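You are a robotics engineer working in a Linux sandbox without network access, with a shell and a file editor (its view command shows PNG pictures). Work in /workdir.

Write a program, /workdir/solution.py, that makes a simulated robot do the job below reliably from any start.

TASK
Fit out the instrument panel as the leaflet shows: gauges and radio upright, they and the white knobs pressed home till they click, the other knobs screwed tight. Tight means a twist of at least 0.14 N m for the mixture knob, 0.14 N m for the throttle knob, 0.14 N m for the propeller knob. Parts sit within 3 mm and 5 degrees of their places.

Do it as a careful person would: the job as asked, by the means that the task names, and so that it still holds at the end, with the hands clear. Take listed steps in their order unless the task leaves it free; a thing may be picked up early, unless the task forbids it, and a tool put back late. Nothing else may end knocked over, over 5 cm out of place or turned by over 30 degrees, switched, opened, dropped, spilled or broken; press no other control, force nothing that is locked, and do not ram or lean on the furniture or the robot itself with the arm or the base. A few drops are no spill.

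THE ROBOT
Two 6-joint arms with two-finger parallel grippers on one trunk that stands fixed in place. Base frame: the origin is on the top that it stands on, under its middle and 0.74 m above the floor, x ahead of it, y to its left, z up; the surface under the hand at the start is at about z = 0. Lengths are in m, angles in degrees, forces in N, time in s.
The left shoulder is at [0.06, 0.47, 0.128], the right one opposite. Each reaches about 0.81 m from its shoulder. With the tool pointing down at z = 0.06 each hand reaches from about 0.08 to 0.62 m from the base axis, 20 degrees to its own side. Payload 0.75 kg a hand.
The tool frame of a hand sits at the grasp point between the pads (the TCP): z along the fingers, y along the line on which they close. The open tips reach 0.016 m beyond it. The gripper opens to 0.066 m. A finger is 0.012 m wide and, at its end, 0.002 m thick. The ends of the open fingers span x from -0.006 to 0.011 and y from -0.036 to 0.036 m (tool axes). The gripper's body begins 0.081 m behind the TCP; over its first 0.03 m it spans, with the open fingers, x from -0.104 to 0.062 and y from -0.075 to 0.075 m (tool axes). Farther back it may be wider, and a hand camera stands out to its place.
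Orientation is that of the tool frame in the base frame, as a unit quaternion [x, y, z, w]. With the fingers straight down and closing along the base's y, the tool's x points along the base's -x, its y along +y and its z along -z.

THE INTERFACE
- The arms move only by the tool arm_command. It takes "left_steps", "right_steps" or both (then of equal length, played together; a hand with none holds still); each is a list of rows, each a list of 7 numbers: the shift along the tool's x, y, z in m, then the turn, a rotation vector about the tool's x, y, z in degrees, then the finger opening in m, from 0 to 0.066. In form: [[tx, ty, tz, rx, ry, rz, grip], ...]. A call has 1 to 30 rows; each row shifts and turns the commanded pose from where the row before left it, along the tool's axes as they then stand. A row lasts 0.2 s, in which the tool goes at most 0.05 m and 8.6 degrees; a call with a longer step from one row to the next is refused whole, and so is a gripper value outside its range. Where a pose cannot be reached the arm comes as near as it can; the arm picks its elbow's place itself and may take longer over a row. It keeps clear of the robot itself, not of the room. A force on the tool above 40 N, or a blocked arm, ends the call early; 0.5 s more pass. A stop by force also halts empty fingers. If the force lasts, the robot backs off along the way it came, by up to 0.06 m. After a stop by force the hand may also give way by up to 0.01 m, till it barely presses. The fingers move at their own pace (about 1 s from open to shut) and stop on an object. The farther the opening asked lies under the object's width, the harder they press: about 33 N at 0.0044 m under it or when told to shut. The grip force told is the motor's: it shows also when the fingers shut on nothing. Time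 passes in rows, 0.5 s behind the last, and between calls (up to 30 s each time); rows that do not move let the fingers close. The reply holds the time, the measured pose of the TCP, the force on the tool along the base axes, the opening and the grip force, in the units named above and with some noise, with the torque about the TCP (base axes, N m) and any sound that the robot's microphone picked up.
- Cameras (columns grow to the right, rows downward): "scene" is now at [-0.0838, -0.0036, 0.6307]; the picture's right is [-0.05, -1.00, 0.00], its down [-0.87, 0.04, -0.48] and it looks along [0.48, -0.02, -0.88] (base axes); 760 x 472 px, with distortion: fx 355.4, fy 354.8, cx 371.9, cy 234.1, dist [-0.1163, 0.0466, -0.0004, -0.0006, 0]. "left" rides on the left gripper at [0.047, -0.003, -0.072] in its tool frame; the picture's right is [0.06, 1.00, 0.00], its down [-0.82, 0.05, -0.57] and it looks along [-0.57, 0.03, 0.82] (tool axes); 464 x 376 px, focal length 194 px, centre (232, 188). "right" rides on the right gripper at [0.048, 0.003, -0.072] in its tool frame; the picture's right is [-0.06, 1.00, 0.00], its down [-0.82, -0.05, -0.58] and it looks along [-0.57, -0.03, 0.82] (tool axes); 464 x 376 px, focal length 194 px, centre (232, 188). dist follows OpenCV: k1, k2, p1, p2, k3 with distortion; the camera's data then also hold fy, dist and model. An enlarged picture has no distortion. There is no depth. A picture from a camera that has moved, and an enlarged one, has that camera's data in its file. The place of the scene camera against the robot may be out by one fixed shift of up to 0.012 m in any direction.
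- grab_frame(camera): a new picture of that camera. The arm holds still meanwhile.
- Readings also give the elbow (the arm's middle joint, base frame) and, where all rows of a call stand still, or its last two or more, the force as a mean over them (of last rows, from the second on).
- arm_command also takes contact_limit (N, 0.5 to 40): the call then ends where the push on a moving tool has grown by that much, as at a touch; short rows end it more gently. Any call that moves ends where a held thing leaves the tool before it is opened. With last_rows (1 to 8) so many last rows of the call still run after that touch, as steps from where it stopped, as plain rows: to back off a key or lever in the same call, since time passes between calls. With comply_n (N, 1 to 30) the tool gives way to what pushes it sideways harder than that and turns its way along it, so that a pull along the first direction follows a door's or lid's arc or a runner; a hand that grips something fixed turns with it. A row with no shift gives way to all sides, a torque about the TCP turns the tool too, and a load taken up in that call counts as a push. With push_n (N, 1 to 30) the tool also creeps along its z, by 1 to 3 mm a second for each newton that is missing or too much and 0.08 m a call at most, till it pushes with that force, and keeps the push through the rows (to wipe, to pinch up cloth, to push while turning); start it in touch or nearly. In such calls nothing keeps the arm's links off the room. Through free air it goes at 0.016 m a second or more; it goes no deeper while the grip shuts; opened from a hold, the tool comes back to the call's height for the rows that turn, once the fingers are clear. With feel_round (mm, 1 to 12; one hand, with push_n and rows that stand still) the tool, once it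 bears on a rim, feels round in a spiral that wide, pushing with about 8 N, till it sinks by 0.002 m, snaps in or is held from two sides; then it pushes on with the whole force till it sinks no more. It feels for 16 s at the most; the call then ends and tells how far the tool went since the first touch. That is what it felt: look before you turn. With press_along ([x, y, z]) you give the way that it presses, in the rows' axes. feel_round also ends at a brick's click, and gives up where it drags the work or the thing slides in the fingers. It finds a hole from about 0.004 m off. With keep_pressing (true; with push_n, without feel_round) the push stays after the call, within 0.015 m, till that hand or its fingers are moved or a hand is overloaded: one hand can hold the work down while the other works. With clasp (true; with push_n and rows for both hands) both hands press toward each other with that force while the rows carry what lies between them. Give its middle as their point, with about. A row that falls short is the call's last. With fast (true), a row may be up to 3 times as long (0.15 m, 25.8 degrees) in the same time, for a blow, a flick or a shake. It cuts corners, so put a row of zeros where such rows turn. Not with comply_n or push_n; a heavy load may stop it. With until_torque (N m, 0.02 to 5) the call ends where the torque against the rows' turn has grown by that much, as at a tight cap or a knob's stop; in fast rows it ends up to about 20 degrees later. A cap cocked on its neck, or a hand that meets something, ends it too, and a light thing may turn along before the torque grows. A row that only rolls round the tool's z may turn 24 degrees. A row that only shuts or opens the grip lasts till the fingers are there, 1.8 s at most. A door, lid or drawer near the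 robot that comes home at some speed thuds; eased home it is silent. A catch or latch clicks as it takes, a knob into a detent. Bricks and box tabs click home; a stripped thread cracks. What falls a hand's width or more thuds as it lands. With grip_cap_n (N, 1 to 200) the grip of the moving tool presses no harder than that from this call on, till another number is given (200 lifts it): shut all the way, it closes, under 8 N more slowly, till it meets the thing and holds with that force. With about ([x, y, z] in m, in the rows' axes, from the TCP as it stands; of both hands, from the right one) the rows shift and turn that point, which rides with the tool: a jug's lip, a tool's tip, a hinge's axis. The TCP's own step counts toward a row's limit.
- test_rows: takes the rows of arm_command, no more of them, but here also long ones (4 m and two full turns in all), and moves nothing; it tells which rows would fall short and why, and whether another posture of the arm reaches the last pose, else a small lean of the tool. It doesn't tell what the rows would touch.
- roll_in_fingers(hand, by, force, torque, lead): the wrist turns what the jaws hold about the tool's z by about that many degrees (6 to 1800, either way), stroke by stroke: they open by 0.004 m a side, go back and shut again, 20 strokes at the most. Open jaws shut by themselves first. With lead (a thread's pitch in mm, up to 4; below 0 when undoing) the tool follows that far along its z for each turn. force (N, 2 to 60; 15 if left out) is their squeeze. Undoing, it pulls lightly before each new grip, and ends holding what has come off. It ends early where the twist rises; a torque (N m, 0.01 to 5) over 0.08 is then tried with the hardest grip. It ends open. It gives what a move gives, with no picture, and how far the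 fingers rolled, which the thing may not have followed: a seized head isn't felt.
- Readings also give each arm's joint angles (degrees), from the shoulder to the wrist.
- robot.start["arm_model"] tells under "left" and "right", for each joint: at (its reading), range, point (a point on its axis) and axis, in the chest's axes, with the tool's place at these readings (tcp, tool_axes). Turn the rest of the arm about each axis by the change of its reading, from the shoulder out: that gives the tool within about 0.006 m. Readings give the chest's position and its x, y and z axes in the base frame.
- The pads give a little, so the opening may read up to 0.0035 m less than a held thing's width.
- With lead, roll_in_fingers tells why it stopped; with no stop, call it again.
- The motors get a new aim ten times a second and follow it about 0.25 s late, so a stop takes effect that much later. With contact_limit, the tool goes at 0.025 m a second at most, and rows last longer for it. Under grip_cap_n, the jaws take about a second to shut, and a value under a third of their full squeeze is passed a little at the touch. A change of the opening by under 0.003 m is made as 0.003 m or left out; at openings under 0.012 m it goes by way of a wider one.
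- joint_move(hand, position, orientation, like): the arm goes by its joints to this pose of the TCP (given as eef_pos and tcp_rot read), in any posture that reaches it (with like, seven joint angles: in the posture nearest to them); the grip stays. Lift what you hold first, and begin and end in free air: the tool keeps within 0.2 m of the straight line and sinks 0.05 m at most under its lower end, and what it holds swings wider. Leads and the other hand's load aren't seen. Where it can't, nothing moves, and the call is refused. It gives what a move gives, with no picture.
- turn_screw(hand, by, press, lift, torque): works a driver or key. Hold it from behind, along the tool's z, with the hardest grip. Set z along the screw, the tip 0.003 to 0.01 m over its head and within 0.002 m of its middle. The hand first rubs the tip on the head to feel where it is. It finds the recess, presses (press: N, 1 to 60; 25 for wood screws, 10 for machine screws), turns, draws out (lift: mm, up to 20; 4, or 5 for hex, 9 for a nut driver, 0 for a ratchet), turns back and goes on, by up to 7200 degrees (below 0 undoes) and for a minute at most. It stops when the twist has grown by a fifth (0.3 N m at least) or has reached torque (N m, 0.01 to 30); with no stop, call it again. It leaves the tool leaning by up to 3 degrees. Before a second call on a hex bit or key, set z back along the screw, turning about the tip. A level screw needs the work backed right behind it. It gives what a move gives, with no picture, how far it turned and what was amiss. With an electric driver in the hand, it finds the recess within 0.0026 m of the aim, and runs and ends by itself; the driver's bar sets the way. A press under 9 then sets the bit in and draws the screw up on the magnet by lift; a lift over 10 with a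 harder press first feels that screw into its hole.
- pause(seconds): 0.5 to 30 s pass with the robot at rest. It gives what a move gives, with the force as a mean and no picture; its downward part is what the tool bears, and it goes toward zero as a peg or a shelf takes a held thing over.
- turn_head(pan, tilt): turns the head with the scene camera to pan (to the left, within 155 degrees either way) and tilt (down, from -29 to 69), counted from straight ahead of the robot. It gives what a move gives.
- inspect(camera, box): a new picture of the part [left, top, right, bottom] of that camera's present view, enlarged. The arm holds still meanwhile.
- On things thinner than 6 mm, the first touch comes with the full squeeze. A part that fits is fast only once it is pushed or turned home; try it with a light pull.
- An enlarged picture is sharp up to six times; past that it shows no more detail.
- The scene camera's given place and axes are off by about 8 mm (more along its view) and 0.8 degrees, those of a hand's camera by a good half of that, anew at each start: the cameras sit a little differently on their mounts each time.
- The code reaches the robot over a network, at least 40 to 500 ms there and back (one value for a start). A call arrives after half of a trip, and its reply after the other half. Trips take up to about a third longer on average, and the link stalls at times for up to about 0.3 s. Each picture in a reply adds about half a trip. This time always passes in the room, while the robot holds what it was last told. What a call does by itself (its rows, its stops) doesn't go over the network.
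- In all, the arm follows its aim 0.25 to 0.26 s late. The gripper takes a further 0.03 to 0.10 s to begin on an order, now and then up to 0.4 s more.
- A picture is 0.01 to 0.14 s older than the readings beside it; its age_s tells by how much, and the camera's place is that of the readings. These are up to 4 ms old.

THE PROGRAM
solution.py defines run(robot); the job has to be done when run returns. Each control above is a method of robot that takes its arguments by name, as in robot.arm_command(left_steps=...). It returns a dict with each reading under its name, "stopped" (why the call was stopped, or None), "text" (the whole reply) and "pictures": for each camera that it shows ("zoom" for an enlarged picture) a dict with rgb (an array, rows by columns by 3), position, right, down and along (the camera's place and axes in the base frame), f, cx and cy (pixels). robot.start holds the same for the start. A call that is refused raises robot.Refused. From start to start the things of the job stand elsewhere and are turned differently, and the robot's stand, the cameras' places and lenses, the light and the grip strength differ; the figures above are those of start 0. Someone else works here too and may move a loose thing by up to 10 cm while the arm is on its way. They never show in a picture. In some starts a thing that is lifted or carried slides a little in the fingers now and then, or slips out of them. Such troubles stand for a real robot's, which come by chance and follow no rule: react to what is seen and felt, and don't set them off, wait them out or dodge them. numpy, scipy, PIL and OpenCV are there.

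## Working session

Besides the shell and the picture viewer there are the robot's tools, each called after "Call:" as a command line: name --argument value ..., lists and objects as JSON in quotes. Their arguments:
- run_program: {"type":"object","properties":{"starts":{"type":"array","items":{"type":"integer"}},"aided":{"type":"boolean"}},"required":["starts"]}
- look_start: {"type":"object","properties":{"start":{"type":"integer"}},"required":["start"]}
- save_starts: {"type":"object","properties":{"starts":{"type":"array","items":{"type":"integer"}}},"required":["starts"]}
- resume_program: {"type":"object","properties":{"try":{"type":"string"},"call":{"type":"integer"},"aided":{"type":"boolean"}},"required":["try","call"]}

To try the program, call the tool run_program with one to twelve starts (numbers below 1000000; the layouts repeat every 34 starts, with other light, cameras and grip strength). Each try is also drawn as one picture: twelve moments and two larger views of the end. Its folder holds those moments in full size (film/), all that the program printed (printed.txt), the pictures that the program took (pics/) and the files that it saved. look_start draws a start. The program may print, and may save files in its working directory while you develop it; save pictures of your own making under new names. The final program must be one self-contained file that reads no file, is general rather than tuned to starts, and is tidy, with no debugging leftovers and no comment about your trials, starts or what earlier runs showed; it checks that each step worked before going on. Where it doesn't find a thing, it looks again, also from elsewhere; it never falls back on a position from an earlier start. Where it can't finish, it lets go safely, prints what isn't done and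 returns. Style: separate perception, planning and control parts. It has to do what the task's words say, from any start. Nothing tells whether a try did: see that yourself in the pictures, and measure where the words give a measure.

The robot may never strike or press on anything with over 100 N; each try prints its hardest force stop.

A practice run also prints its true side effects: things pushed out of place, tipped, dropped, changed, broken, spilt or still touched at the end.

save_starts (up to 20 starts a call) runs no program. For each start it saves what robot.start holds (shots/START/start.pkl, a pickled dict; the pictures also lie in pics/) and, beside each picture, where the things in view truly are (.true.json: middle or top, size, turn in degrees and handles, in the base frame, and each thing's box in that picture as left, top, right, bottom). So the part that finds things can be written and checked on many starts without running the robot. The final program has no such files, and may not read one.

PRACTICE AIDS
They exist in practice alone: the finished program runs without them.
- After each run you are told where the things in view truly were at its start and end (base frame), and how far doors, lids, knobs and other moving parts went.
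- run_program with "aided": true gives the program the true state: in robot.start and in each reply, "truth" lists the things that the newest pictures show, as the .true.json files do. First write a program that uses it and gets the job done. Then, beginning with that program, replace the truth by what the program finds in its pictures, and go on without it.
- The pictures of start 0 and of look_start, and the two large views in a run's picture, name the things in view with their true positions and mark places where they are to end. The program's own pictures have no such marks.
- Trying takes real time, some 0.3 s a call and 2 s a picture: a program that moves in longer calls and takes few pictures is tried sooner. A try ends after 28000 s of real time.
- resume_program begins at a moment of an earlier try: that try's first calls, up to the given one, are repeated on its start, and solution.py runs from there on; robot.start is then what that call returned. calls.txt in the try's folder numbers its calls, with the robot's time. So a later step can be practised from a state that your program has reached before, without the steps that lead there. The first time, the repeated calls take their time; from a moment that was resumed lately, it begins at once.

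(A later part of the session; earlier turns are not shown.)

```bash
cd /workdir; wc -l src/*; cat src/00_head.py src/10_geometry.py src/20_sight.py
```

```text
    14 src/00_head.py
    87 src/10_geometry.py
   288 src/20_sight.py
   295 src/30_things.py
   123 src/35_finding.py
    66 src/40_kinematics.py
    46 src/45_calibration.py
   213 src/50_planning.py
   175 src/60_arm.py
    30 src/65_head.py
   108 src/70_scout.py
   232 src/75_carry.py
    51 src/80_job.py
   182 src/90_sheet.py
  1910 total
"""Fit out the instrument panel: six gauges, the radio, two white knobs and three screw knobs.

Perception finds the panel and the parts with the scene camera and measures them with the hand cameras.
Planning picks an arm, a grasp and a free path. Control moves the soft arms and seats each part.
"""
import base64
import itertools
import math
from dataclasses import dataclass, replace

import cv2
import numpy as np
from scipy.optimize import least_squares
from scipy.spatial.transform import Rotation
# ======================================================================================
# Geometry: poses are 4 x 4 matrices, lengths metres, angles degrees unless said otherwise
# ======================================================================================

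X, Y, Z = np.eye(3)


def pose(xyz=(0, 0, 0), rotvec=(0, 0, 0)):
    """Pose from a position and a rotation vector in radians."""
    result = np.eye(4)
    result[:3, :3] = cv2.Rodrigues(np.array(rotvec, float))[0]
    result[:3, 3] = xyz
    return result


def shift(x=0.0, y=0.0, z=0.0):
    return pose((x, y, z))


def turn(axis, degrees):
    return pose(rotvec=np.multiply(axis, math.radians(degrees)))


def inverse(frame):
    result = np.eye(4)
    result[:3, :3] = frame[:3, :3].T
    result[:3, 3] = -frame[:3, :3].T @ frame[:3, 3]
    return result


def placed(frame, points):
    """Points of a frame, expressed in the frame's parent."""
    return np.asarray(points, float) @ frame[:3, :3].T + frame[:3, 3]


def six(frame):
    """Position and rotation vector (radians) of a pose as one vector."""
    return np.r_[frame[:3, 3], Rotation.from_matrix(frame[:3, :3]).as_rotvec()]


def unit(vector):
    return np.asarray(vector, float) / max(np.linalg.norm(vector), 1e-12)


def wrapped(degrees):
    return (degrees + 180.0) % 360.0 - 180.0


def yaw_of(frame):
    return math.degrees(math.atan2(frame[1, 0], frame[0, 0]))


def angle_between(a, b):
    return math.degrees(math.acos(np.clip(unit(a) @ unit(b), -1, 1)))


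def lean_of(frame):
    """Angle between a frame's z axis and the vertical."""
    return angle_between(frame[:3, 2], Z)


def upright(xyz, yaw=0.0):
    return pose(xyz, (0, 0, math.radians(yaw)))


def swung(frame, z_axis):
    """The frame turned the shortest way about its origin until its z lies along z_axis."""
    result = turn(unit(np.cross(frame[:3, 2], z_axis)), angle_between(frame[:3, 2], z_axis)) @ frame
    result[:3, 3] = frame[:3, 3]
    return result


def gap(a, b):
    """Distance and angle between two poses."""
    difference = six(inverse(a) @ b)
    return np.linalg.norm(difference[:3]), math.degrees(np.linalg.norm(difference[3:]))


def between(start, end, step):
    """Poses on the straight way from start to end, at most step metres and 300 step degrees apart."""
    distance, angle = gap(start, end)
    change = six(inverse(start) @ end)
    count = 1 + int(max(distance, angle / 300) / step)
    return [start @ pose(change[:3] * k / count, change[3:] * k / count) for k in range(1, count + 1)]


FINGERS_DOWN = turn(Y, 180)
# ======================================================================================
# Perception: pictures, printed artwork, outlines and pose fitting
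# ======================================================================================

def camera_pose(picture):
    """The camera's pose as the robot reads it."""
    frame = pose(picture["position"])
    frame[:3, :3] = Rotation.from_matrix(np.c_[picture["right"], picture["down"], picture["along"]]).as_matrix()
    return frame


class Sight:
    """A picture and the pose of its camera in the world."""

    def __init__(self, picture, frame, blinds=()):
        self.rgb = np.asarray(picture["rgb"], np.float32)
        self.size = np.array(self.rgb.shape[1::-1])
        self.frame = frame
        self.focal = np.array([picture["f"], picture.get("fy", picture["f"])])
        self.centre = np.array([picture["cx"], picture["cy"]]) - 0.5
        self.lens = picture.get("dist", (0, 0, 0, 0))[:4]
        self.light = np.percentile(self.rgb[::4, ::4, 1], 90).clip(100, 200) / 200
        self.likenesses = {}
        self.blinds = blinds
        self.clear = np.ones(self.rgb.shape[:2], np.float32)
        self.hide([])

    def project(self, points):
        """Pixels of world points; points behind the camera land far outside the picture."""
        local = placed(inverse(self.frame), points)
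        flat = np.clip(local[..., :2] / np.maximum(local[..., 2:], 1e-4), -50, 50)
        x, y = flat[..., 0], flat[..., 1]
        k1, k2, p1, p2 = self.lens
        r2 = np.minimum(x * x + y * y, 3)
        radial = 1 + k1 * r2 + k2 * r2 * r2
        bent = np.stack([x * radial + 2 * p1 * x * y + p2 * (r2 + 2 * x * x),
                         y * radial + 2 * p2 * x * y + p1 * (r2 + 2 * y * y)], -1)
        return self.centre + self.focal * bent

    def read(self, image, pixels, border=cv2.BORDER_REPLICATE):
        """Values of an image of this view at a grid or a list of pixels."""
        grid = np.asarray(pixels, np.float32)
        values = cv2.remap(image, grid.reshape(-1, grid.shape[-2], 2), None, cv2.INTER_LINEAR, borderMode=border)
        return values.reshape(grid.shape[:-1] + image.shape[2:])

    def shows(self, pixels):
        return self.read(self.clear, pixels, cv2.BORDER_CONSTANT) > 0.99

    def hide(self, solids, margin=0.002):
        """Leave out what the picture shows of these solids and of the robot."""
        self.clear[:] = 1
        for corners in [*self.blinds, *(solid.corners(margin) for solid in solids)]:
            depths = placed(inverse(self.frame), corners)[:, 2] - 0.01
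            ahead = depths > 0
            if ahead.any():
                part = (depths[ahead, None] / (depths[ahead, None] - depths[~ahead]))[..., None]
                cuts = corners[ahead, None] * (1 - part) + corners[~ahead] * part
                pixels = self.project(np.r_[corners[ahead], cuts.reshape(-1, 3)])
                cv2.fillConvexPoly(self.clear, cv2.convexHull(np.round(pixels).astype(np.int32)), 0.0)

    def footprint(self, frame):
        """Pixels per metre along a frame's x and y, as a 2 x 2 matrix."""
        pixels = self.project(placed(frame, [(0, 0, 0), (0.001, 0, 0), (0, 0.001, 0)]))
        return (pixels[1:] - pixels[0]).T / 0.001

    def flattened(self, frame, columns, rows, pitch, image=None):
        """The frame's xy plane seen square on, and the picture's pixels for it."""
        pixels = self.project(placed(frame, lattice(columns, rows, pitch)))
        return self.read(self.rgb if image is None else image, pixels), pixels


def enlarged(robot, camera, whole, points):
    """An enlarged picture of world points, given the camera's whole view."""
    pixels = whole.project(points)
    low = np.clip(pixels.min(0), 0, whole.size - 40)
    high = np.clip(pixels.max(0), low + 40, whole.size)
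    return robot.inspect(camera=camera, box=[int(value) for value in (*low, *high)])["pictures"]["zoom"]


def lattice(columns, rows, pitch):
    """Points of a picture that lies centred on the xy plane, y up."""
    xs, ys = (np.arange(columns) - (columns - 1) / 2) * pitch, ((rows - 1) / 2 - np.arange(rows)) * pitch
    return np.stack(np.broadcast_arrays(xs[None], ys[:, None], 0.0), -1)


class Artwork:
    """A printed patch of the sheet."""

    PITCH = 1 / 3000
    sheet = None

    def __init__(self, left, top, width, height):
        self.cut = np.s_[top:top + height, left:left + width]
        self.tiles = {}

    @property
    def image(self):
        if Artwork.sheet is None:
            coded = np.frombuffer(base64.b64decode(SHEET), np.uint8)
            Artwork.sheet = cv2.imdecode(coded, cv2.IMREAD_COLOR)[..., ::-1].astype(np.float32)
        return Artwork.sheet[self.cut]

    def tile(self, x, y, width, height, pitch, yaw=0.0):
        """Part of the artwork as a camera with that pitch on it would show it."""
        key = (x, y, width, height, pitch, yaw)
        if key not in self.tiles:
            soft = cv2.GaussianBlur(self.image, (0, 0), 0.55 * pitch / self.PITCH, borderType=cv2.BORDER_REPLICATE)
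            points = placed(upright((x, y, 0), -yaw), lattice(round(width / pitch), round(height / pitch), pitch))
            pixels = points[..., :2] * (1, -1) / self.PITCH + (np.array(soft.shape[1::-1]) - 1) / 2
            self.tiles[key] = cv2.remap(soft, pixels.astype(np.float32), None, cv2.INTER_LINEAR,
                                        borderMode=cv2.BORDER_REPLICATE)
        return self.tiles[key]


def peak_offset(before, at, after):
    """Where the parabola through three neighbouring values peaks."""
    bend = before - 2 * at + after
    return np.clip(0.5 * (before - after) / np.minimum(bend, -1e-6), -1, 1)


class Print:
    """Artwork at a place on a thing, measured tile by tile. A mark is (point, pixel, weight)."""

    WORTH = 1.0

    def __init__(self, artwork, centre, tiles):
        self.artwork, self.centre, self.tiles = artwork, np.array(centre, float), tiles

    def marks(self, sight, frame, reach):
        results = [self.match(sight, frame, tile, reach) for tile in self.tiles]
        return [result for result in results if result], sum(result is not None for result in results)

    def match(self, sight, frame, tile, reach):
        """A mark; False where the tile is in view but not there; None where it cannot be judged."""
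        x, y, width, height = tile
        point = self.centre + (x, y, 0)
        spot = frame @ pose(point)
        rim = placed(spot, [(u * width / 2, v * height / 2, 0) for u, v in ((0, 0), (1, 0), (-1, 0), (0, 1), (0, -1))])
        facing = angle_between(sight.frame[:3, 3] - spot[:3, 3], spot[:3, 2])
        if facing > 72 or not sight.shows(sight.project(rim)).all():
            return None
        scale = sight.footprint(spot)
        grain = abs(np.linalg.det(scale)) ** -0.5
        pitch = Artwork.PITCH * 2 ** (max(0, math.floor(2 * math.log2(grain / Artwork.PITCH))) / 2)
        if min(width, height) < 5 * pitch:
            return None
        pattern = self.artwork.tile(x, y, width, height, pitch)
        if pattern.std((0, 1)).max() < 12:
            return None
        margin = max(2, math.ceil(reach / pitch)) + 1
        seen, _ = sight.flattened(spot, pattern.shape[1] + 2 * margin, pattern.shape[0] + 2 * margin, pitch)
        scores = cv2.matchTemplate(seen, pattern, cv2.TM_CCOEFF_NORMED)
        _, score, _, (column, row) = cv2.minMaxLoc(scores[1:-1, 1:-1])
        if score < 0.7:
            return False
        found = np.array([column + 1 + peak_offset(*scores[row + 1, column:column + 3]) - margin,
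                          margin - row - 1 - peak_offset(*scores[row:row + 3, column + 1]), 0]) * pitch
        down, right = np.gradient(pattern, axis=(0, 1))
        slopes = np.c_[right.ravel(), -down.ravel()]
        strengths, axes = np.linalg.eigh(slopes.T @ slopes)
        sharpness = axes * np.sqrt(2 * np.maximum(strengths, 0) / strengths.sum()) @ axes.T
        return point, sight.project(placed(spot, found)), sharpness @ np.linalg.inv(scale) / (0.2 * max(pitch, grain))


class Edges:
    """Edges of a thing, found where its mix of colours drops away outward; with no mix, wherever the colour changes.

    Edges that the camera sees before or behind another solid of the same thing are left out.
    """

    WORTH = 0.1

    def __init__(self, mix, contrast, segments, other=None):
        self.mix, self.contrast, self.segments, self.other = mix, contrast, np.array(segments, float), other

    def border(self, sight, frame):
        """The edges as pairs of ends, running clockwise round the thing in the picture."""
        return self.segments

    def stations(self, sight, frame):
        """Points spread evenly along the edges, and the edges' direction in the picture there."""
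        ends = self.border(sight, frame)
        pixels = sight.project(placed(frame, ends))
        lengths = np.linalg.norm(pixels[:, 1] - pixels[:, 0], axis=1).clip(1e-3, 2000)
        passed = np.r_[0, np.cumsum(lengths)]
        stations = np.linspace(0, passed[-1], int(np.clip(passed[-1] / 3, 12, 120)), endpoint=False) + 1e-4
        index = np.searchsorted(passed, stations) - 1
        part = ((stations - passed[index]) / lengths[index])[:, None]
        return (ends[index, 0] * (1 - part) + ends[index, 1] * part,
                (pixels[index, 1] - pixels[index, 0]) / lengths[index, None])

    def marks(self, sight, frame, reach):
        points, along = self.stations(sight, frame)
        centres, outward = sight.project(placed(frame, points)), along[:, ::-1] * (1, -1)
        visible = sight.shows(centres[:, None] + np.array([-2, 2])[:, None] * outward[:, None]).all(1)
        rays = points - placed(inverse(frame), sight.frame[:3, 3])
        ranges = np.linalg.norm(rays, axis=1, keepdims=True)
        if self.other:
            passing = points + rays / ranges * np.linspace(-0.06, 0.06, 41)[:, None, None]
            visible &= self.other.distance(passing).min(0) > 0.001
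        if not visible.any():
            return [], 0
        points, along, centres, outward = (values[visible] for values in (points, along, centres, outward))
        scale = sight.focal[0] / ranges.mean()
        span = max(2.0, reach * scale)
        steps = np.arange(-math.ceil(span) - 3, span + 3.01, 0.5)
        probes = centres[:, None] + steps[:, None] * outward[:, None]
        profile = sum(sight.read(sight.rgb, probes + side * along[:, None]) for side in (-1, 0, 1)) / 3
        change = (profile[:, :-6] - profile[:, 6:]) / (self.contrast * sight.light)
        drop = np.linalg.norm(change, axis=2) if self.mix is None else change @ self.mix
        steps = steps[3:-3]
        expected = outward @ self.common_shift(drop, steps, outward, span)
        near = np.abs(steps[1:-1] - expected[:, None]) <= max(1.5, 0.4 * span)
        best = np.where(near, drop[:, 1:-1], -np.inf).argmax(1) + 1
        before, at, after = (drop[np.arange(len(drop)), best + k] for k in (-1, 0, 1))
        found = centres + (steps[best] + 0.5 * peak_offset(before, at, after))[:, None] * outward
        good = np.flatnonzero(at >= np.maximum(np.maximum(before, after) - 0.03, 1))
        blur = max(0.35, 0.00012 * scale)
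        return [(points[i], found[i], np.outer(outward[i], outward[i]) / blur) for i in good], len(points)

    @staticmethod
    def common_shift(drop, steps, outward, span):
        """The shift in the picture that lays most of the edges on a drop."""
        shifts = lattice(41, 41, span / 20).reshape(-1, 3)[:, :2]
        shifts = shifts[np.linalg.norm(shifts, axis=1) <= span]
        columns = np.round((shifts @ outward.T - steps[0]) / 0.5).astype(int)
        strengths = np.maximum(drop, 0)[np.arange(len(drop)), columns]
        scores = (strengths / (strengths + 2)).mean(1) * (1 - 0.15 * (shifts ** 2).sum(1) / span ** 2)
        return shifts[scores.argmax()]


class Outline(Edges):
    """The silhouette of a convex body, given by its corners, and those of some smaller bodies within it."""

    def __init__(self, mix, contrast, corners, other=None, inner=()):
        super().__init__(mix, contrast, corners, other)
        self.bodies = [self.segments, *inner]

    def border(self, sight, frame):
        rims = [body[cv2.convexHull(sight.project(placed(frame, body)).astype(np.float32), returnPoints=False).ravel()]
                for body in self.bodies]
        return np.concatenate([np.stack([rim, np.roll(rim, -1, 0)], 1) for rim in rims])


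@dataclass
class Fit:
    """A measured pose, the worth of the marks in view and of those that agree, and how well they pin it down."""
    frame: np.ndarray
    agreeing: float
    in_view: float
    information: np.ndarray

    @property
    def share(self):
        return self.agreeing / max(self.in_view, 1)


def fit_pose(sights, frame, features, reaches, spread):
    """Refine a pose on its features. spread is the doubt about it: metres and degrees along its own axes."""
    spread = np.r_[spread[:3], np.radians(spread[3:])]
    change, agreeing, in_view, information = np.zeros(6), 0, 0, np.zeros((6, 6))
    for reach in reaches:
        groups, worths, in_view = [], [], 0
        for sight, feature in itertools.product(sights, features):
            marks, count = feature.marks(sight, frame @ pose(change[:3], change[3:]), reach)
            in_view += count * feature.WORTH
            if marks:
                groups.append((sight, *map(np.array, zip(*marks))))
                worths += [feature.WORTH] * len(marks)
        if not groups:
            return Fit(frame, 0, in_view, np.zeros((6, 6)))

        def misses(values):
            moved = frame @ pose(values[:3], values[3:])
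            return np.concatenate([np.einsum("nij,nj->ni", weights, sight.project(placed(moved, points)) - pixels)
                                   for sight, points, pixels, weights in groups])

        # Marks that were sought far and wide are less to be trusted.
        credit = np.sqrt(worths)[:, None] * min(1.0, 0.001 / reach)
        for softness in (30, 10, 4, 2, 2, 2):
            miss = misses(change)
            trust = credit * (1 + (miss ** 2).sum(1, keepdims=True) / softness ** 2) ** -0.5
            slopes = np.array([((misses(change + 1e-5 * axis) - miss) * trust).ravel() / 1e-5 for axis in np.eye(6)])
            information = slopes @ slopes.T
            pull = slopes @ (miss * trust).ravel() + change / spread ** 2
            change = change - np.linalg.solve(information + np.diag(spread ** -2.0), pull)
        agreeing = np.dot(worths, np.linalg.norm(misses(change), axis=1) < 4)
    return Fit(frame @ pose(change[:3], change[3:]), agreeing, in_view, information)
```

```bash
cd /workdir; cat src/30_things.py | cut -c1-220
```

```text
# ======================================================================================
# Perception: what the things look like and what room they take
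# ======================================================================================

# Mixes of red, green and blue in which black and grey things stand out.
BLACK, GREY = np.array([-0.4, -0.4, -0.2]), np.array([-0.8, -0.3, 0.6])


def ring(radius, z, count=24):
    angles = np.linspace(0, 2 * np.pi, count, endpoint=False)
    return np.c_[radius * np.cos(angles), radius * np.sin(angles), np.full(count, z)]


@dataclass
class Solid:
    """A box or a cylinder about the origin of a frame."""
    frame: np.ndarray
    half: tuple
    is_round: bool = False

    def at(self, frame):
        return Solid(frame @ self.frame, self.half, self.is_round)

    def corners(self, margin=0.0):
        x, y, z = np.add(self.half, margin)
        if self.is_round:
            return placed(self.frame, np.r_[ring(x, -z, 12), ring(x, z, 12)])
        return placed(self.frame, list(itertools.product((-x, x), (-y, y), (-z, z))))

    def bevelled(self, bevel):
        """The corners of the box with its edges bevelled."""
        signs = np.array(list(itertools.product((-1, 1), repeat=3)))
        return placed(self.frame, np.concatenate([signs * (self.half - bevel * (1 - axis)) for axis in np.eye(3)]))

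    def distance(self, points):
        local = np.abs(placed(inverse(self.frame), points))
        if self.is_round:
            beyond = np.stack([np.hypot(local[..., 0], local[..., 1]), local[..., 2]], -1) - self.half[1:]
        else:
            beyond = local - self.half
        return np.linalg.norm(np.maximum(beyond, 0), axis=-1) + np.minimum(beyond.max(-1), 0)


def box(width, depth, bottom, top, x=0.0, y=0.0):
    return Solid(shift(x, y, (bottom + top) / 2), (width / 2, depth / 2, (top - bottom) / 2))


def post(radius, bottom, top, x=0.0, y=0.0):
    return Solid(shift(x, y, (bottom + top) / 2), (radius, radius, (top - bottom) / 2), True)


def rod(radius, start, end):
    length = np.linalg.norm(end - start)
    return Solid(swung(pose((start + end) / 2), end - start), (radius, radius, length / 2 + radius / 2), True)


class Panel:
    """The panel's frame lies at the middle of its top: x to the right and y up, as its labels read."""

    HEIGHT, WIDTH, DEPTH = 0.051, 0.330, 0.235
    HOLE, SLOT = (0.0457, 0.0457), (0.1007, 0.0267)
    SHAFT_TOP = 0.0305
    # Name: the place's x and y, its label's y and width.
    PLACES = {
        "airspeed": (-0.118, 0.076, 0.041, 0.040), "horizon": (-0.042, 0.076, 0.041, 0.038),
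        "altitude": (0.034, 0.076, 0.041, 0.038), "turn": (-0.118, -0.002, -0.037, 0.024),
        "heading": (-0.042, -0.002, -0.037, 0.038), "climb": (0.034, -0.002, -0.037, 0.028),
        "radio": (-0.042, -0.078, -0.1055, 0.028), "throttle": (0.122, 0.074, 0.047, 0.042),
        "propeller": (0.122, 0.004, -0.023, 0.046), "mixture": (0.122, -0.066, -0.093, 0.038)}

    def __init__(self):
        self.frame = None
        self.words, self.letters = [], []
        for index, (x, _, y, width) in enumerate(self.PLACES.values()):
            artwork = Artwork(144 * (index % 6), 144 + 42 * (index // 6), 144, 42)
            self.words.append(Print(artwork, (x, y, 0), [(0, 0, width + 0.002, 0.014)]))
            self.letters.append(Print(artwork, (x, y, 0), [(k * width / 3, 0, width / 3 + 0.002, 0.013)
                                                           for k in (-1, 0, 1)]))

    @classmethod
    def place(cls, name, z=0.0):
        return shift(*cls.PLACES[name][:2], z)

    def solids(self):
        shafts = [post(0.005, 0, self.SHAFT_TOP, *self.PLACES[name][:2]) for name in list(self.PLACES)[7:]]
        return [solid.at(self.frame) for solid in (box(self.WIDTH, self.DEPTH, -self.HEIGHT, 0),
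                                                   box(self.WIDTH + 0.044, 0.026, -self.HEIGHT, -0.042), *shafts)]

    def measure(self, sights, frame, reach, spread):
        if reach > 0.003:
            frame = fit_pose(sights, frame, self.words, (reach, reach / 3), spread).frame
        return fit_pose(sights, frame, self.letters, (0.002, 0.001), spread)


class Hand:
    """The gripper in its tool frame."""

    TIP = 0.016
    OPEN = 0.066
    # Corners of the finger on the +y side, y counted from its pad.
    FINGER = np.array([(0.008, 0, TIP), (-0.002, 0, TIP), (0.008, 0.002, TIP), (-0.002, 0.002, TIP),
                       (0.019, 0.006, -0.036), (-0.022, 0.006, -0.036), (0.019, 0.025, -0.036),
                       (-0.018, 0.025, -0.036)])
    ROOT = np.array(list(itertools.product((-0.028, 0.028), (0.006, 0.036), (-0.036, -0.085))))
    BODY = [box(0.075, 0.15, -0.13, -0.081, x=-0.002), box(0.07, 0.05, -0.135, -0.081, x=-0.07),
            box(0.026, 0.026, -0.095, -0.062, x=0.05)]
    TIP_EDGES = np.array([[(0.0154, 0.0179, -0.0196), (0.0084, 0.0025, 0.0152)],
                          [(0.007, 0, 0.0159), (-0.0008, 0, 0.016)],
                          [(-0.0016, 0.0001, 0.0142), (-0.0136, 0.0035, -0.0166)]])

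    @staticmethod
    def both_sides(points, opening):
        return [(points + (0, opening / 2, 0)) * (1, side, 1) for side in (-1, 1)]

    @classmethod
    def fingers(cls, opening):
        """The convex pieces that hide things from the hand's camera."""
        root = cls.ROOT * (1, 1, 0) + (0, 0, -0.04)
        return cls.both_sides(cls.FINGER, opening) + cls.both_sides(np.r_[root, root * (0.7, 1, 1.5)], opening)

    @classmethod
    def tips(cls, opening):
        left, right = cls.both_sides(cls.TIP_EDGES, opening)
        return Edges(BLACK, 25, np.r_[left, right[:, ::-1]])

    @classmethod
    def skin(cls, opening):
        """Points spread over the gripper, for judging its clearance."""
        finger = np.concatenate([cls.FINGER[:4] * (1 - t) + cls.FINGER[4:] * t for t in (0, 0.15, 0.3, 0.5, 0.75, 1)])
        finger = np.r_[finger, (finger[0::2] + finger[1::2]) / 2, cls.ROOT]
        grid = np.array(list(itertools.product((-1, 0, 1), (-1, -0.5, 0, 0.5, 1), (-1, 1))))
        return np.concatenate(cls.both_sides(finger, opening) + [placed(s.frame, grid * s.half) for s in cls.BODY])


@dataclass
class Grasp:
    """A tool pose in a part's frame, the width that the fingers hold there and their opening on the way in."""
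    frame: np.ndarray
    width: float
    opening: float
    tilt: float
    rights: bool = False  # It can take the part off its side and stand it face up.


def pinch(point, yaw, tilt, width, pad_middle=0.003, rights=False):
    """The grasp with the middle of the fingertips at a point, turned and then tipped about their closing line."""
    frame = upright(point, yaw) @ FINGERS_DOWN @ turn(Y, tilt) @ shift(-pad_middle, 0, -Hand.TIP)
    return Grasp(frame, width, min(width + 0.014, Hand.OPEN), tilt, rights)


class Part:
    """A loose part. Its frame lies at the middle of its face, with z out of the face.

    Its home is a pose on the panel; entry is how far above that it first meets its hole or shaft.
    """

    TILTS = (0, 12, -12, 24, -24, 35)
    SPINS = (0,)
    LEAST_SHARE = 0.4
    loose_doubt = (0.003, 0.003, 0.003, 3, 3, 3)

    def __init__(self, name, height, shape, features, home, entry):
        self.name, self.height, self.shape, self.features = name, height, shape, features
        self.home, self.entry = home, entry
        self.standing = shift(z=height)
        self.frame = None
        self.fitted = False

    def solids(self, frame=None):
        return [solid.at(self.frame if frame is None else frame) for solid in self.shape]

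    def corners(self, frame=None, margin=0.0):
        return np.concatenate([solid.corners(margin) for solid in self.solids(frame)])

    def spun_like(self, frame, wanted):
        """Of the poses that look the same as this frame, the one nearest to the wanted pose."""
        return min((frame @ turn(Z, spin) for spin in self.SPINS), key=lambda spun: gap(spun, wanted)[1])

    def doubt(self, frame, metres, degrees):
        """How far a part that rests on something may lie from this frame, along the frame's axes."""
        up = np.abs(frame[2, :3])
        return np.r_[metres * (1 - up) + 0.001 * up, degrees * up ** 4 * (len(self.SPINS) == 1) + 0.2]

    def is_shown_by(self, fit):
        return fit.agreeing >= 3 and fit.share >= self.LEAST_SHARE

    def measure(self, sights, frame, reach, spread):
        """The best fit near a frame; where it is poor, fits from some frames round about are tried as well."""
        reaches = [r for r in (reach, reach / 2, reach / 4) if r > 0.001] + [0.001, 0.001]
        best = fit_pose(sights, frame, self.features, reaches, spread)
        steps = np.diag(np.r_[spread[:3], np.radians(spread[3:])])[np.r_[spread] > (0.0015,) * 3 + (1.5,) * 3]
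        for step in [sign * step for step in steps[::-1] for sign in (2, -2)]:
            if best.share < 0.8:
                other = fit_pose(sights, frame @ pose(step[:3], step[3:]), self.features, reaches, spread)
                best = other if other.agreeing > best.agreeing else best
        return best


class Gauge(Part):
    HEIGHTS = {"airspeed": 0.033, "horizon": 0.045, "altitude": 0.039, "turn": 0.036, "heading": 0.042, "climb": 0.030}
    WIDTH, BEZEL = 0.054, 0.0115

    def __init__(self, name):
        height = self.HEIGHTS[name]
        self.dial = Artwork(144 * list(self.HEIGHTS).index(name), 0, 144, 144)
        steps = (-0.0162, -0.0054, 0.0054, 0.0162)
        tiles = [(x, y, 0.016, 0.016) for x in steps for y in steps if math.hypot(x, y) < 0.02]
        shape = [box(self.WIDTH, self.WIDTH, -self.BEZEL, 0), box(0.045, 0.045, -height, 0)]
        super().__init__(name + " gauge", height, shape, [Print(self.dial, (0, 0, 0), tiles)],
                         Panel.place(name, self.BEZEL), height - self.BEZEL)

    def grasps(self, frame):
        return [pinch((0, 0, -0.007), yaw, tilt, self.WIDTH) for yaw in range(0, 360, 90) for tilt in self.TILTS]

    def search(self, sight, centre, extent):
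        return [artwork_match(sight, centre + self.height * Z, extent, self.dial, 0.042)]


class Radio(Part):
    BEZEL, SHAFT, SHAFTS = 0.010, 0.010, (-0.040, 0.040)
    lying = shift(z=0.0182) @ turn(X, 80.5)

    def __init__(self):
        bezel, case = box(0.110, 0.034, -self.BEZEL, 0), box(0.100, 0.026, -0.036, -self.BEZEL)
        shafts = [post(0.003, 0, self.SHAFT, x) for x in self.SHAFTS]
        self.face = Artwork(864, 0, 144, 84)
        digits = [(x, 0.003, 0.012, 0.015) for x in (-0.0125, -0.004, 0.004, 0.0125)]
        words = [(x, -0.0105, 0.012, 0.007) for x in (-0.0157, -0.0012, 0.0145)]
        features = [Print(self.face, (0, 0, 0.00085), digits), Print(self.face, (0, 0, 0.0004), words),
                    Outline(BLACK, 12, bezel.bevelled(0.001), case), Outline(GREY, 12, case.bevelled(0.001), bezel)]
        super().__init__("radio", 0.036, [bezel, case, *shafts], features,
                         Panel.place("radio", self.BEZEL), 0.036 - self.BEZEL)

    def grasps(self, frame):
        """Standing, it is held by its bezel; lying, by a shaft to be stood up or by face and back to be moved."""
        if lean_of(frame) < 45:
            return [pinch((0, 0, -0.0055), yaw, tilt, 0.034) for yaw in (0, 180) for tilt in self.TILTS]
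        grasps = [pinch((x, -0.004, 0.0048), 90, tilt, 0.006, rights=True)
                  for x in self.SHAFTS for tilt in (32, 40, 48)]
        for yaw, tilt in itertools.product((0, 180), self.TILTS):
            grasps.append(pinch((0, 0, 0), yaw, tilt, self.height))
            grasps[-1].frame = shift(0, 0.002, -0.018) @ turn(X, -90) @ grasps[-1].frame
        return grasps

    def search(self, sight, centre, extent):
        body = np.concatenate([solid.corners() for solid in self.shape[:2]])
        along = np.linspace(-0.045, 0.045, 7)[:, None] * X
        tops = [(along * 1.15 + (0, 0.017, -0.005), "jet", 0.3), (along + (0, 0.013, -0.026), "jet", -0.3)]
        postures = [turn(Z, yaw) @ self.lying for yaw in range(0, 360, 10)]
        lying = silhouette_matches(sight, centre, extent, postures, "any", body, tops)[:1]
        return [*lying, artwork_match(sight, centre + self.height * Z, extent, self.face, 0.034)]


class Knob(Part):
    SPINS = tuple(range(0, 360, 30))
    LEAST_SHARE = 0.62
    loose_doubt = (0.002, 0.002, 0.001, 1, 1, 0.01)

    def __init__(self, name, colour, height, profile, home, entry):
        """The profile is radius and z of the top's rim, of the shoulder and of the side's lower end."""
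        top, shoulder, foot = (ring(radius, z, 32) for radius, z in profile)
        self.colour, self.radius, self.body = colour, profile[1][0], np.r_[top, shoulder, foot]
        outline = Outline(None, 8, self.body, inner=(np.r_[top, shoulder], top))
        super().__init__(name + " knob", height, [post(self.radius, -height, 0)], [outline], home, entry)

    def grasps(self, frame):
        return [pinch((0, 0, -0.62 * self.height), 0, tilt, 2 * self.radius, 0) for tilt in self.TILTS]

    def search(self, sight, centre, extent):
        return silhouette_matches(sight, centre, extent, [self.standing], self.colour, self.body[::3])


class PushKnob(Knob):
    def __init__(self, name, x):
        home = Panel.place("radio", Radio.BEZEL + 0.016) @ shift(x)
        profile = (0.00805, 0), (0.00955, -0.0016), (0.0095, -0.0144)
        super().__init__(name, "white", 0.0144, profile, home, Radio.SHAFT - 0.0015)


class ScrewKnob(Knob):
    """Its home is where the thread catches it."""

    PITCH = 0.001

    def __init__(self, name, colour):
        home = Panel.place(name, Panel.SHAFT_TOP + 0.0185)
        profile = (0.01085, 0), (0.01385, -0.0038), (0.01385, -0.0154)
        super().__init__(name, colour, 0.020, profile, home, 0.002)


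def kit():
    """The parts in the leaflet's order."""
    return [*(Gauge(name) for name in Gauge.HEIGHTS), Radio(),
            *(PushKnob(name, x) for name, x in zip(("volume", "tuning"), Radio.SHAFTS)),
            ScrewKnob("mixture", "red"), ScrewKnob("propeller", "blue"), ScrewKnob("throttle", "black")]
```

```bash
cd /workdir; cat src/35_finding.py src/40_kinematics.py src/45_calibration.py
```

```text
# ======================================================================================
# Perception: finding things in a picture
# ======================================================================================

def best_match(sight, centre, extent, pitch, patterns, image=None, method=cv2.TM_CCOEFF_NORMED):
    """Where on a level plane one of several patterns fits best: (score, key, position)."""
    columns, rows = (round(length / pitch) for length in extent)
    flat, _ = sight.flattened(pose(centre), columns, rows, pitch, image)
    results = []
    for key, pattern in patterns.items():
        scores = cv2.matchTemplate(flat, pattern, method)
        _, score, _, (column, row) = cv2.minMaxLoc(scores)
        results.append((score, key, centre + lattice(*scores.shape[::-1], pitch)[row, column]))
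    return max(results, key=lambda result: result[0])


def artwork_match(sight, centre, extent, artwork, size):
    """The score and the pose of the best place for artwork that lies face up."""
    pitch = 0.0015
    patterns = {yaw: artwork.tile(0, 0, size, size, pitch, yaw) for yaw in range(0, 360, 10)}
    score, yaw, position = best_match(sight, centre, np.add(extent, size), pitch, patterns)
    return score, upright(position, yaw)


def find_panel(sight):
    """The panel's rough pose, by its grey plate and its dark openings."""
    pitch, patterns = 0.003, {}
    for yaw in range(-135, -44, 3):
        x, y, _ = np.moveaxis(placed(turn(Z, -yaw), lattice(96, 124, pitch)), -1, 0)
        pattern = np.where((abs(x) < Panel.WIDTH / 2) & (abs(y) < Panel.DEPTH / 2), 0.45, 0.8)
        for name, (middle_x, middle_y, *_) in list(Panel.PLACES.items())[:7]:
            width, depth = Panel.SLOT if name == "radio" else Panel.HOLE
            pattern[(abs(x - middle_x) < width / 2) & (abs(y - middle_y) < depth / 2)] = 0.0
        patterns[yaw] = cv2.GaussianBlur(pattern.astype(np.float32), (0, 0), 1)
    shade = np.log(sight.rgb[..., 0] + 10)
    _, yaw, position = best_match(sight, np.array([0.3, 0, Panel.HEIGHT]), (0.56, 1.0), pitch, patterns, shade)
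    return upright(position, yaw)


def find_leaflet(sight):
    """The middle of the leaflet's foot, with x pointing to its back, by where the table gives way to the paper."""
    pitch, patterns = 0.004, {}
    for yaw in range(-20, 21, 2):
        x, y, _ = np.moveaxis(placed(turn(Z, -yaw), lattice(48, 120, pitch)), -1, 0)
        paper = (abs(y) < 0.21) & (0 < x) & (x < 0.02)
        around = (abs(y) < 0.24) & (abs(x) < 0.02) & ~paper
        patterns[yaw] = (paper / paper.sum() - around / around.sum()).astype(np.float32)
    score, yaw, position = best_match(sight, np.array([0.55, 0, 0]), (0.42, 1.2), pitch, patterns,
                                      likeness(sight, "white"), cv2.TM_CCORR)
    return score, upright(position, yaw)


def likeness(sight, colour):
    """How much each pixel looks like that colour and unlike the table, from 0 to 1."""
    if colour not in sight.likenesses:
        pixels = sight.rgb[::3, ::3].reshape(-1, 3) + 1
        red, green, blue = pixels.T
        tan = pixels[(blue < 0.83 * green) & (blue > 0.4 * green) & (red > 0.9 * green) & (red < 1.4 * green)
                     & (green > 70)]
        table = np.median(tan, 0) if len(tan) > 50 else np.array([200.0, 185.0, 130.0])
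        red, green, blue = np.moveaxis(np.log((cv2.GaussianBlur(sight.rgb, (0, 0), 0.6) + 4) / table), -1, 0)

        def above(values, threshold, softness):
            return np.clip(0.5 + (values - threshold) / softness, 0, 1)

        plain = above(-abs(red - blue + 0.2), -0.8, 0.2) * above(green - red, -0.5, 0.2)
        looks = {"black": above(-green, 0.75, 0.3) * plain, "red": above(red - green, 0.45, 0.3),
                 "blue": above(blue - red, 0.95, 0.4), "white": above(blue - red, 0.17, 0.12) * above(blue, 0.05, 0.2)}
        looks["jet"] = above(-green, 1.2, 0.7)
        looks["any"] = np.maximum(above(-green, 0.5, 0.3), above(blue - red, 0.17, 0.12))
        sight.likenesses = {name: image.astype(np.float32) for name, image in looks.items()}
    return sight.likenesses[colour]


def silhouette_matches(sight, centre, extent, postures, colour, corners, patches=()):
    """Scores and poses at which a convex body fills its silhouette with its colour and nothing around it.

    A patch is some points of the body, a colour and what that colour counts for there.
    """
    pitch = 0.004
    spots = (lattice(round(extent[0] / pitch), round(extent[1] / pitch), pitch) + centre).reshape(-1, 3)
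    middle = sight.project(spots + placed(postures[0], corners.mean(0)) * Z)[:, None]
    spots = spots[(sight.shows(middle) & (sight.read(likeness(sight, colour), middle) > 0.5))[:, 0]][:4000]
    if not len(spots):
        return []
    compass = ring(1, 0, 16)[:, :2]
    margin = 0.003 * sight.focal[0] / np.linalg.norm(spots - sight.frame[:3, 3], axis=1)[:, None, None] + 1
    postures = [pose(-placed(posture, corners.mean(0)) * (1, 1, 0)) @ posture for posture in postures]
    scores = np.zeros((len(postures), len(spots)))
    for index, posture in enumerate(postures):
        pixels = sight.project(spots[:, None] + placed(posture, corners))
        rim = np.take_along_axis(pixels, (pixels @ compass.T).argmax(1)[..., None], 1)
        outside, centres = rim + margin * compass, pixels.mean(1, keepdims=True)
        outside, rim = (np.concatenate([p * t + np.roll(p, 1, 1) * (1 - t) for t in (0.25, 0.5, 0.75, 1)], 1)
                        for p in (outside, rim))
        tests = [(0.75 * rim + 0.25 * centres, colour, 0.5), (0.3 * rim + 0.7 * centres, colour, 0.5),
                 (outside, colour, -1)]
        tests += [(sight.project(spots[:, None] + placed(posture, points)), *rest) for points, *rest in patches]
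        for probes, look, weight in tests:
            seen, unsure = sight.shows(probes), 0.1 * probes.shape[1]
            filled = (sight.read(likeness(sight, look), probes) * seen).sum(1)
            scores[index] += weight * (filled + 0.5 * unsure * (weight < 0)) / (seen.sum(1) + unsure)
    matches = []
    for spot in np.argsort(-scores.max(0))[:400]:
        frame = pose(spots[spot]) @ postures[scores[:, spot].argmax()]
        if scores[:, spot].max() > 0.25 and all(gap(frame, other)[0] > 0.025 for _, other in matches):
            matches.append((scores[:, spot].max(), frame))
    return matches


def find_part(part, views, others):
    """The part's most likely pose in some views, or None. A view is a sight and a level patch: centre and extent."""
    matches = []
    for sight, centre, extent in views:
        sight.hide(others)
        matches += [(score, frame, sight) for score, frame in part.search(sight, np.array(centre, float), extent)]
    best = (0.0, None)
    for score, frame, sight in sorted(matches, key=lambda match: -match[0])[:5]:
        if score > 0.45 and all(solid.distance(frame[:3, 3]) > 0 for solid in others):
            fit = part.measure([sight], frame, 0.006, part.doubt(frame, 0.005, 6))
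            if part.is_shown_by(fit) and score + fit.share > best[0]:
                best = (score + fit.share, fit.frame)
    return best[1]
# ======================================================================================
# Planning: kinematics, clearance, paths and grasps
# ======================================================================================

class Kinematics:
    """The nominal six-joint arm: joint angles (degrees) to the pose as read, and back."""

    JOINTS = [0, 1, 3, 4, 5, 6]

    def __init__(self, start, hand):
        model = start["arm_model"][hand]
        points = np.array(model["point"])
        upper = points[3] - points[1]
        self.sense = np.sign(model["axis"][0][2])
        self.shoulder = points[1] + start["chest position"]
        self.upper = np.linalg.norm(upper)
        self.fore = np.linalg.norm(points[5] - points[3])
        self.tool = np.linalg.norm(model["tcp"] - points[5])
        forward = np.cross(model["axis"][1], Z)
        self.crank = math.degrees(math.atan2(upper @ forward, upper[2])) - model["at"][1]
        self.limits = np.array(model["range"])[self.JOINTS]

    def chain(self, q):
        """Places of the elbow and the wrist, and the pose of the tool."""
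        waist = turn(Z, self.sense * q[0])
        elbow = self.shoulder + self.upper * (waist @ turn(Y, q[1] + self.crank))[:3, 2]
        forearm = waist @ turn(Y, q[1] + q[2])
        wrist = elbow + self.fore * forearm[:3, 2]
        tool = forearm @ turn(Z, self.sense * q[3]) @ turn(Y, q[4]) @ turn(Z, self.sense * q[5])
        tool[:3, 3] = wrist + self.tool * tool[:3, 2]
        return elbow, wrist, tool

    def forward(self, q):
        return self.chain(q)[2]

    def solve(self, tool):
        """Elbow-up joint angles for a pose; a pose too far away gives the stretched arm."""
        reach = tool[:3, 3] - self.tool * tool[:3, 2] - self.shoulder
        length, a, b = np.linalg.norm(reach), self.upper, self.fore
        waist = math.degrees(math.atan2(reach[1], reach[0]))
        at_shoulder, at_elbow = np.degrees(np.arccos(np.clip(
            [(a * a + length ** 2 - b * b) / (2 * a * length), (a * a + b * b - length ** 2) / (2 * a * b)], -1, 1)))
        shoulder = angle_between(reach, Z) - at_shoulder - self.crank
        elbow = 180 - at_elbow + self.crank
        m = inverse(turn(Z, waist) @ turn(Y, shoulder + elbow)) @ tool
        roll, pitch, twist = np.degrees([math.atan2(m[1, 2], m[0, 2]), math.acos(np.clip(m[2, 2], -1, 1)),
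                                         math.atan2(m[2, 1], -m[2, 0])])
        return np.array([self.sense * waist, shoulder, elbow, self.sense * roll, pitch, self.sense * twist])

    def within_reach(self, tool):
        """The pose, leant about the TCP as far as is needed to keep the elbow bent."""
        outward = tool[:3, 3] - self.shoulder
        length, limit = np.linalg.norm(outward), 0.988 * (self.upper + self.fore)
        allowed = np.clip((length ** 2 + self.tool ** 2 - limit ** 2) / (2 * length * self.tool), -1, 1)
        excess = max(0.0, angle_between(tool[:3, 2], outward) - math.degrees(math.acos(allowed)))
        return swung(tool, turn(unit(np.cross(tool[:3, 2], outward)), excess)[:3, :3] @ tool[:3, 2])

    def ease(self, q):
        """Degrees that a posture keeps from the joints' ends and from a stretched elbow or wrist."""
        ends = np.minimum(q - self.limits[:, 0], self.limits[:, 1] - q).min() - 3
        return min(ends, q[2] - self.crank - 13, q[4] - 15, 100 - abs(q[3]), 120 - abs(q[0]))

    def torques(self, q, force):
        """Joint torques (N m) that make the tool exert a force."""
        here = self.forward(q)[:3, 3]
        return np.array([(self.forward(q + 0.01 * axis)[:3, 3] - here) @ force for axis in np.eye(6)]) / math.radians(0.01)
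class Calibration:
    """How an arm and its camera truly lie against their readings, learnt from views of the panel and the fingertips.

    The errors are six joint offsets, a shift of the arm's foot and a shift and turn of the camera on its mount.
    """

    MOUNTS = {"left": pose((0.0475, -0.0029, -0.0717), (-0.4903, -0.4609, 1.4595)),
              "right": pose((0.0475, 0.0029, -0.0717), (-0.4691, -0.4980, 1.5745))}
    DOUBT = np.array([2.0] * 6 + [0.012, 0.012, 0.003] + [0.004] * 3 + [0.007] * 3)
    SCATTER = np.array([0.0003] * 3 + [0.0012] * 3)

    def __init__(self, kinematics, hand):
        self.kinematics, self.mount = kinematics, self.MOUNTS[hand]
        self.errors = np.zeros(15)
        self.panel_views, self.tip_views = [], []

    def tool(self, q, errors=None):
        errors = self.errors if errors is None else errors
        return pose(errors[6:9]) @ self.kinematics.forward(q + errors[:6])

    def camera_on_tool(self, errors=None):
        errors = self.errors if errors is None else errors
        return self.mount @ pose(errors[9:12], errors[12:])

    def joints(self, tool):
        return self.kinematics.solve(pose(-self.errors[6:9]) @ tool) - self.errors[:6]

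    def lifted(self, tool, height):
        """The pose so much higher, leant if the reach demands it."""
        foot = pose(self.errors[6:9])
        return foot @ self.kinematics.within_reach(inverse(foot) @ shift(z=height) @ tool)

    def weighed(self, sight, fit):
        """A fitted pose in the camera's frame, and the weight that its miss deserves."""
        doubt = np.linalg.inv(fit.information + np.eye(6)) + np.diag(self.SCATTER ** 2)
        return inverse(sight.frame) @ fit.frame, np.linalg.cholesky(np.linalg.inv(doubt)).T

    def learn(self, panel_frame):
        def misses(errors):
            camera = self.camera_on_tool(errors)
            panel = [weight @ six(inverse(self.tool(q, errors) @ camera @ seen) @ panel_frame)
                     for q, seen, weight in self.panel_views]
            tips = [weight @ six(inverse(camera @ seen)) for seen, weight in self.tip_views]
            return np.concatenate(panel + tips + [errors / self.DOUBT])

        self.errors = least_squares(misses, self.errors, x_scale=self.DOUBT, loss="soft_l1", f_scale=3).x
```

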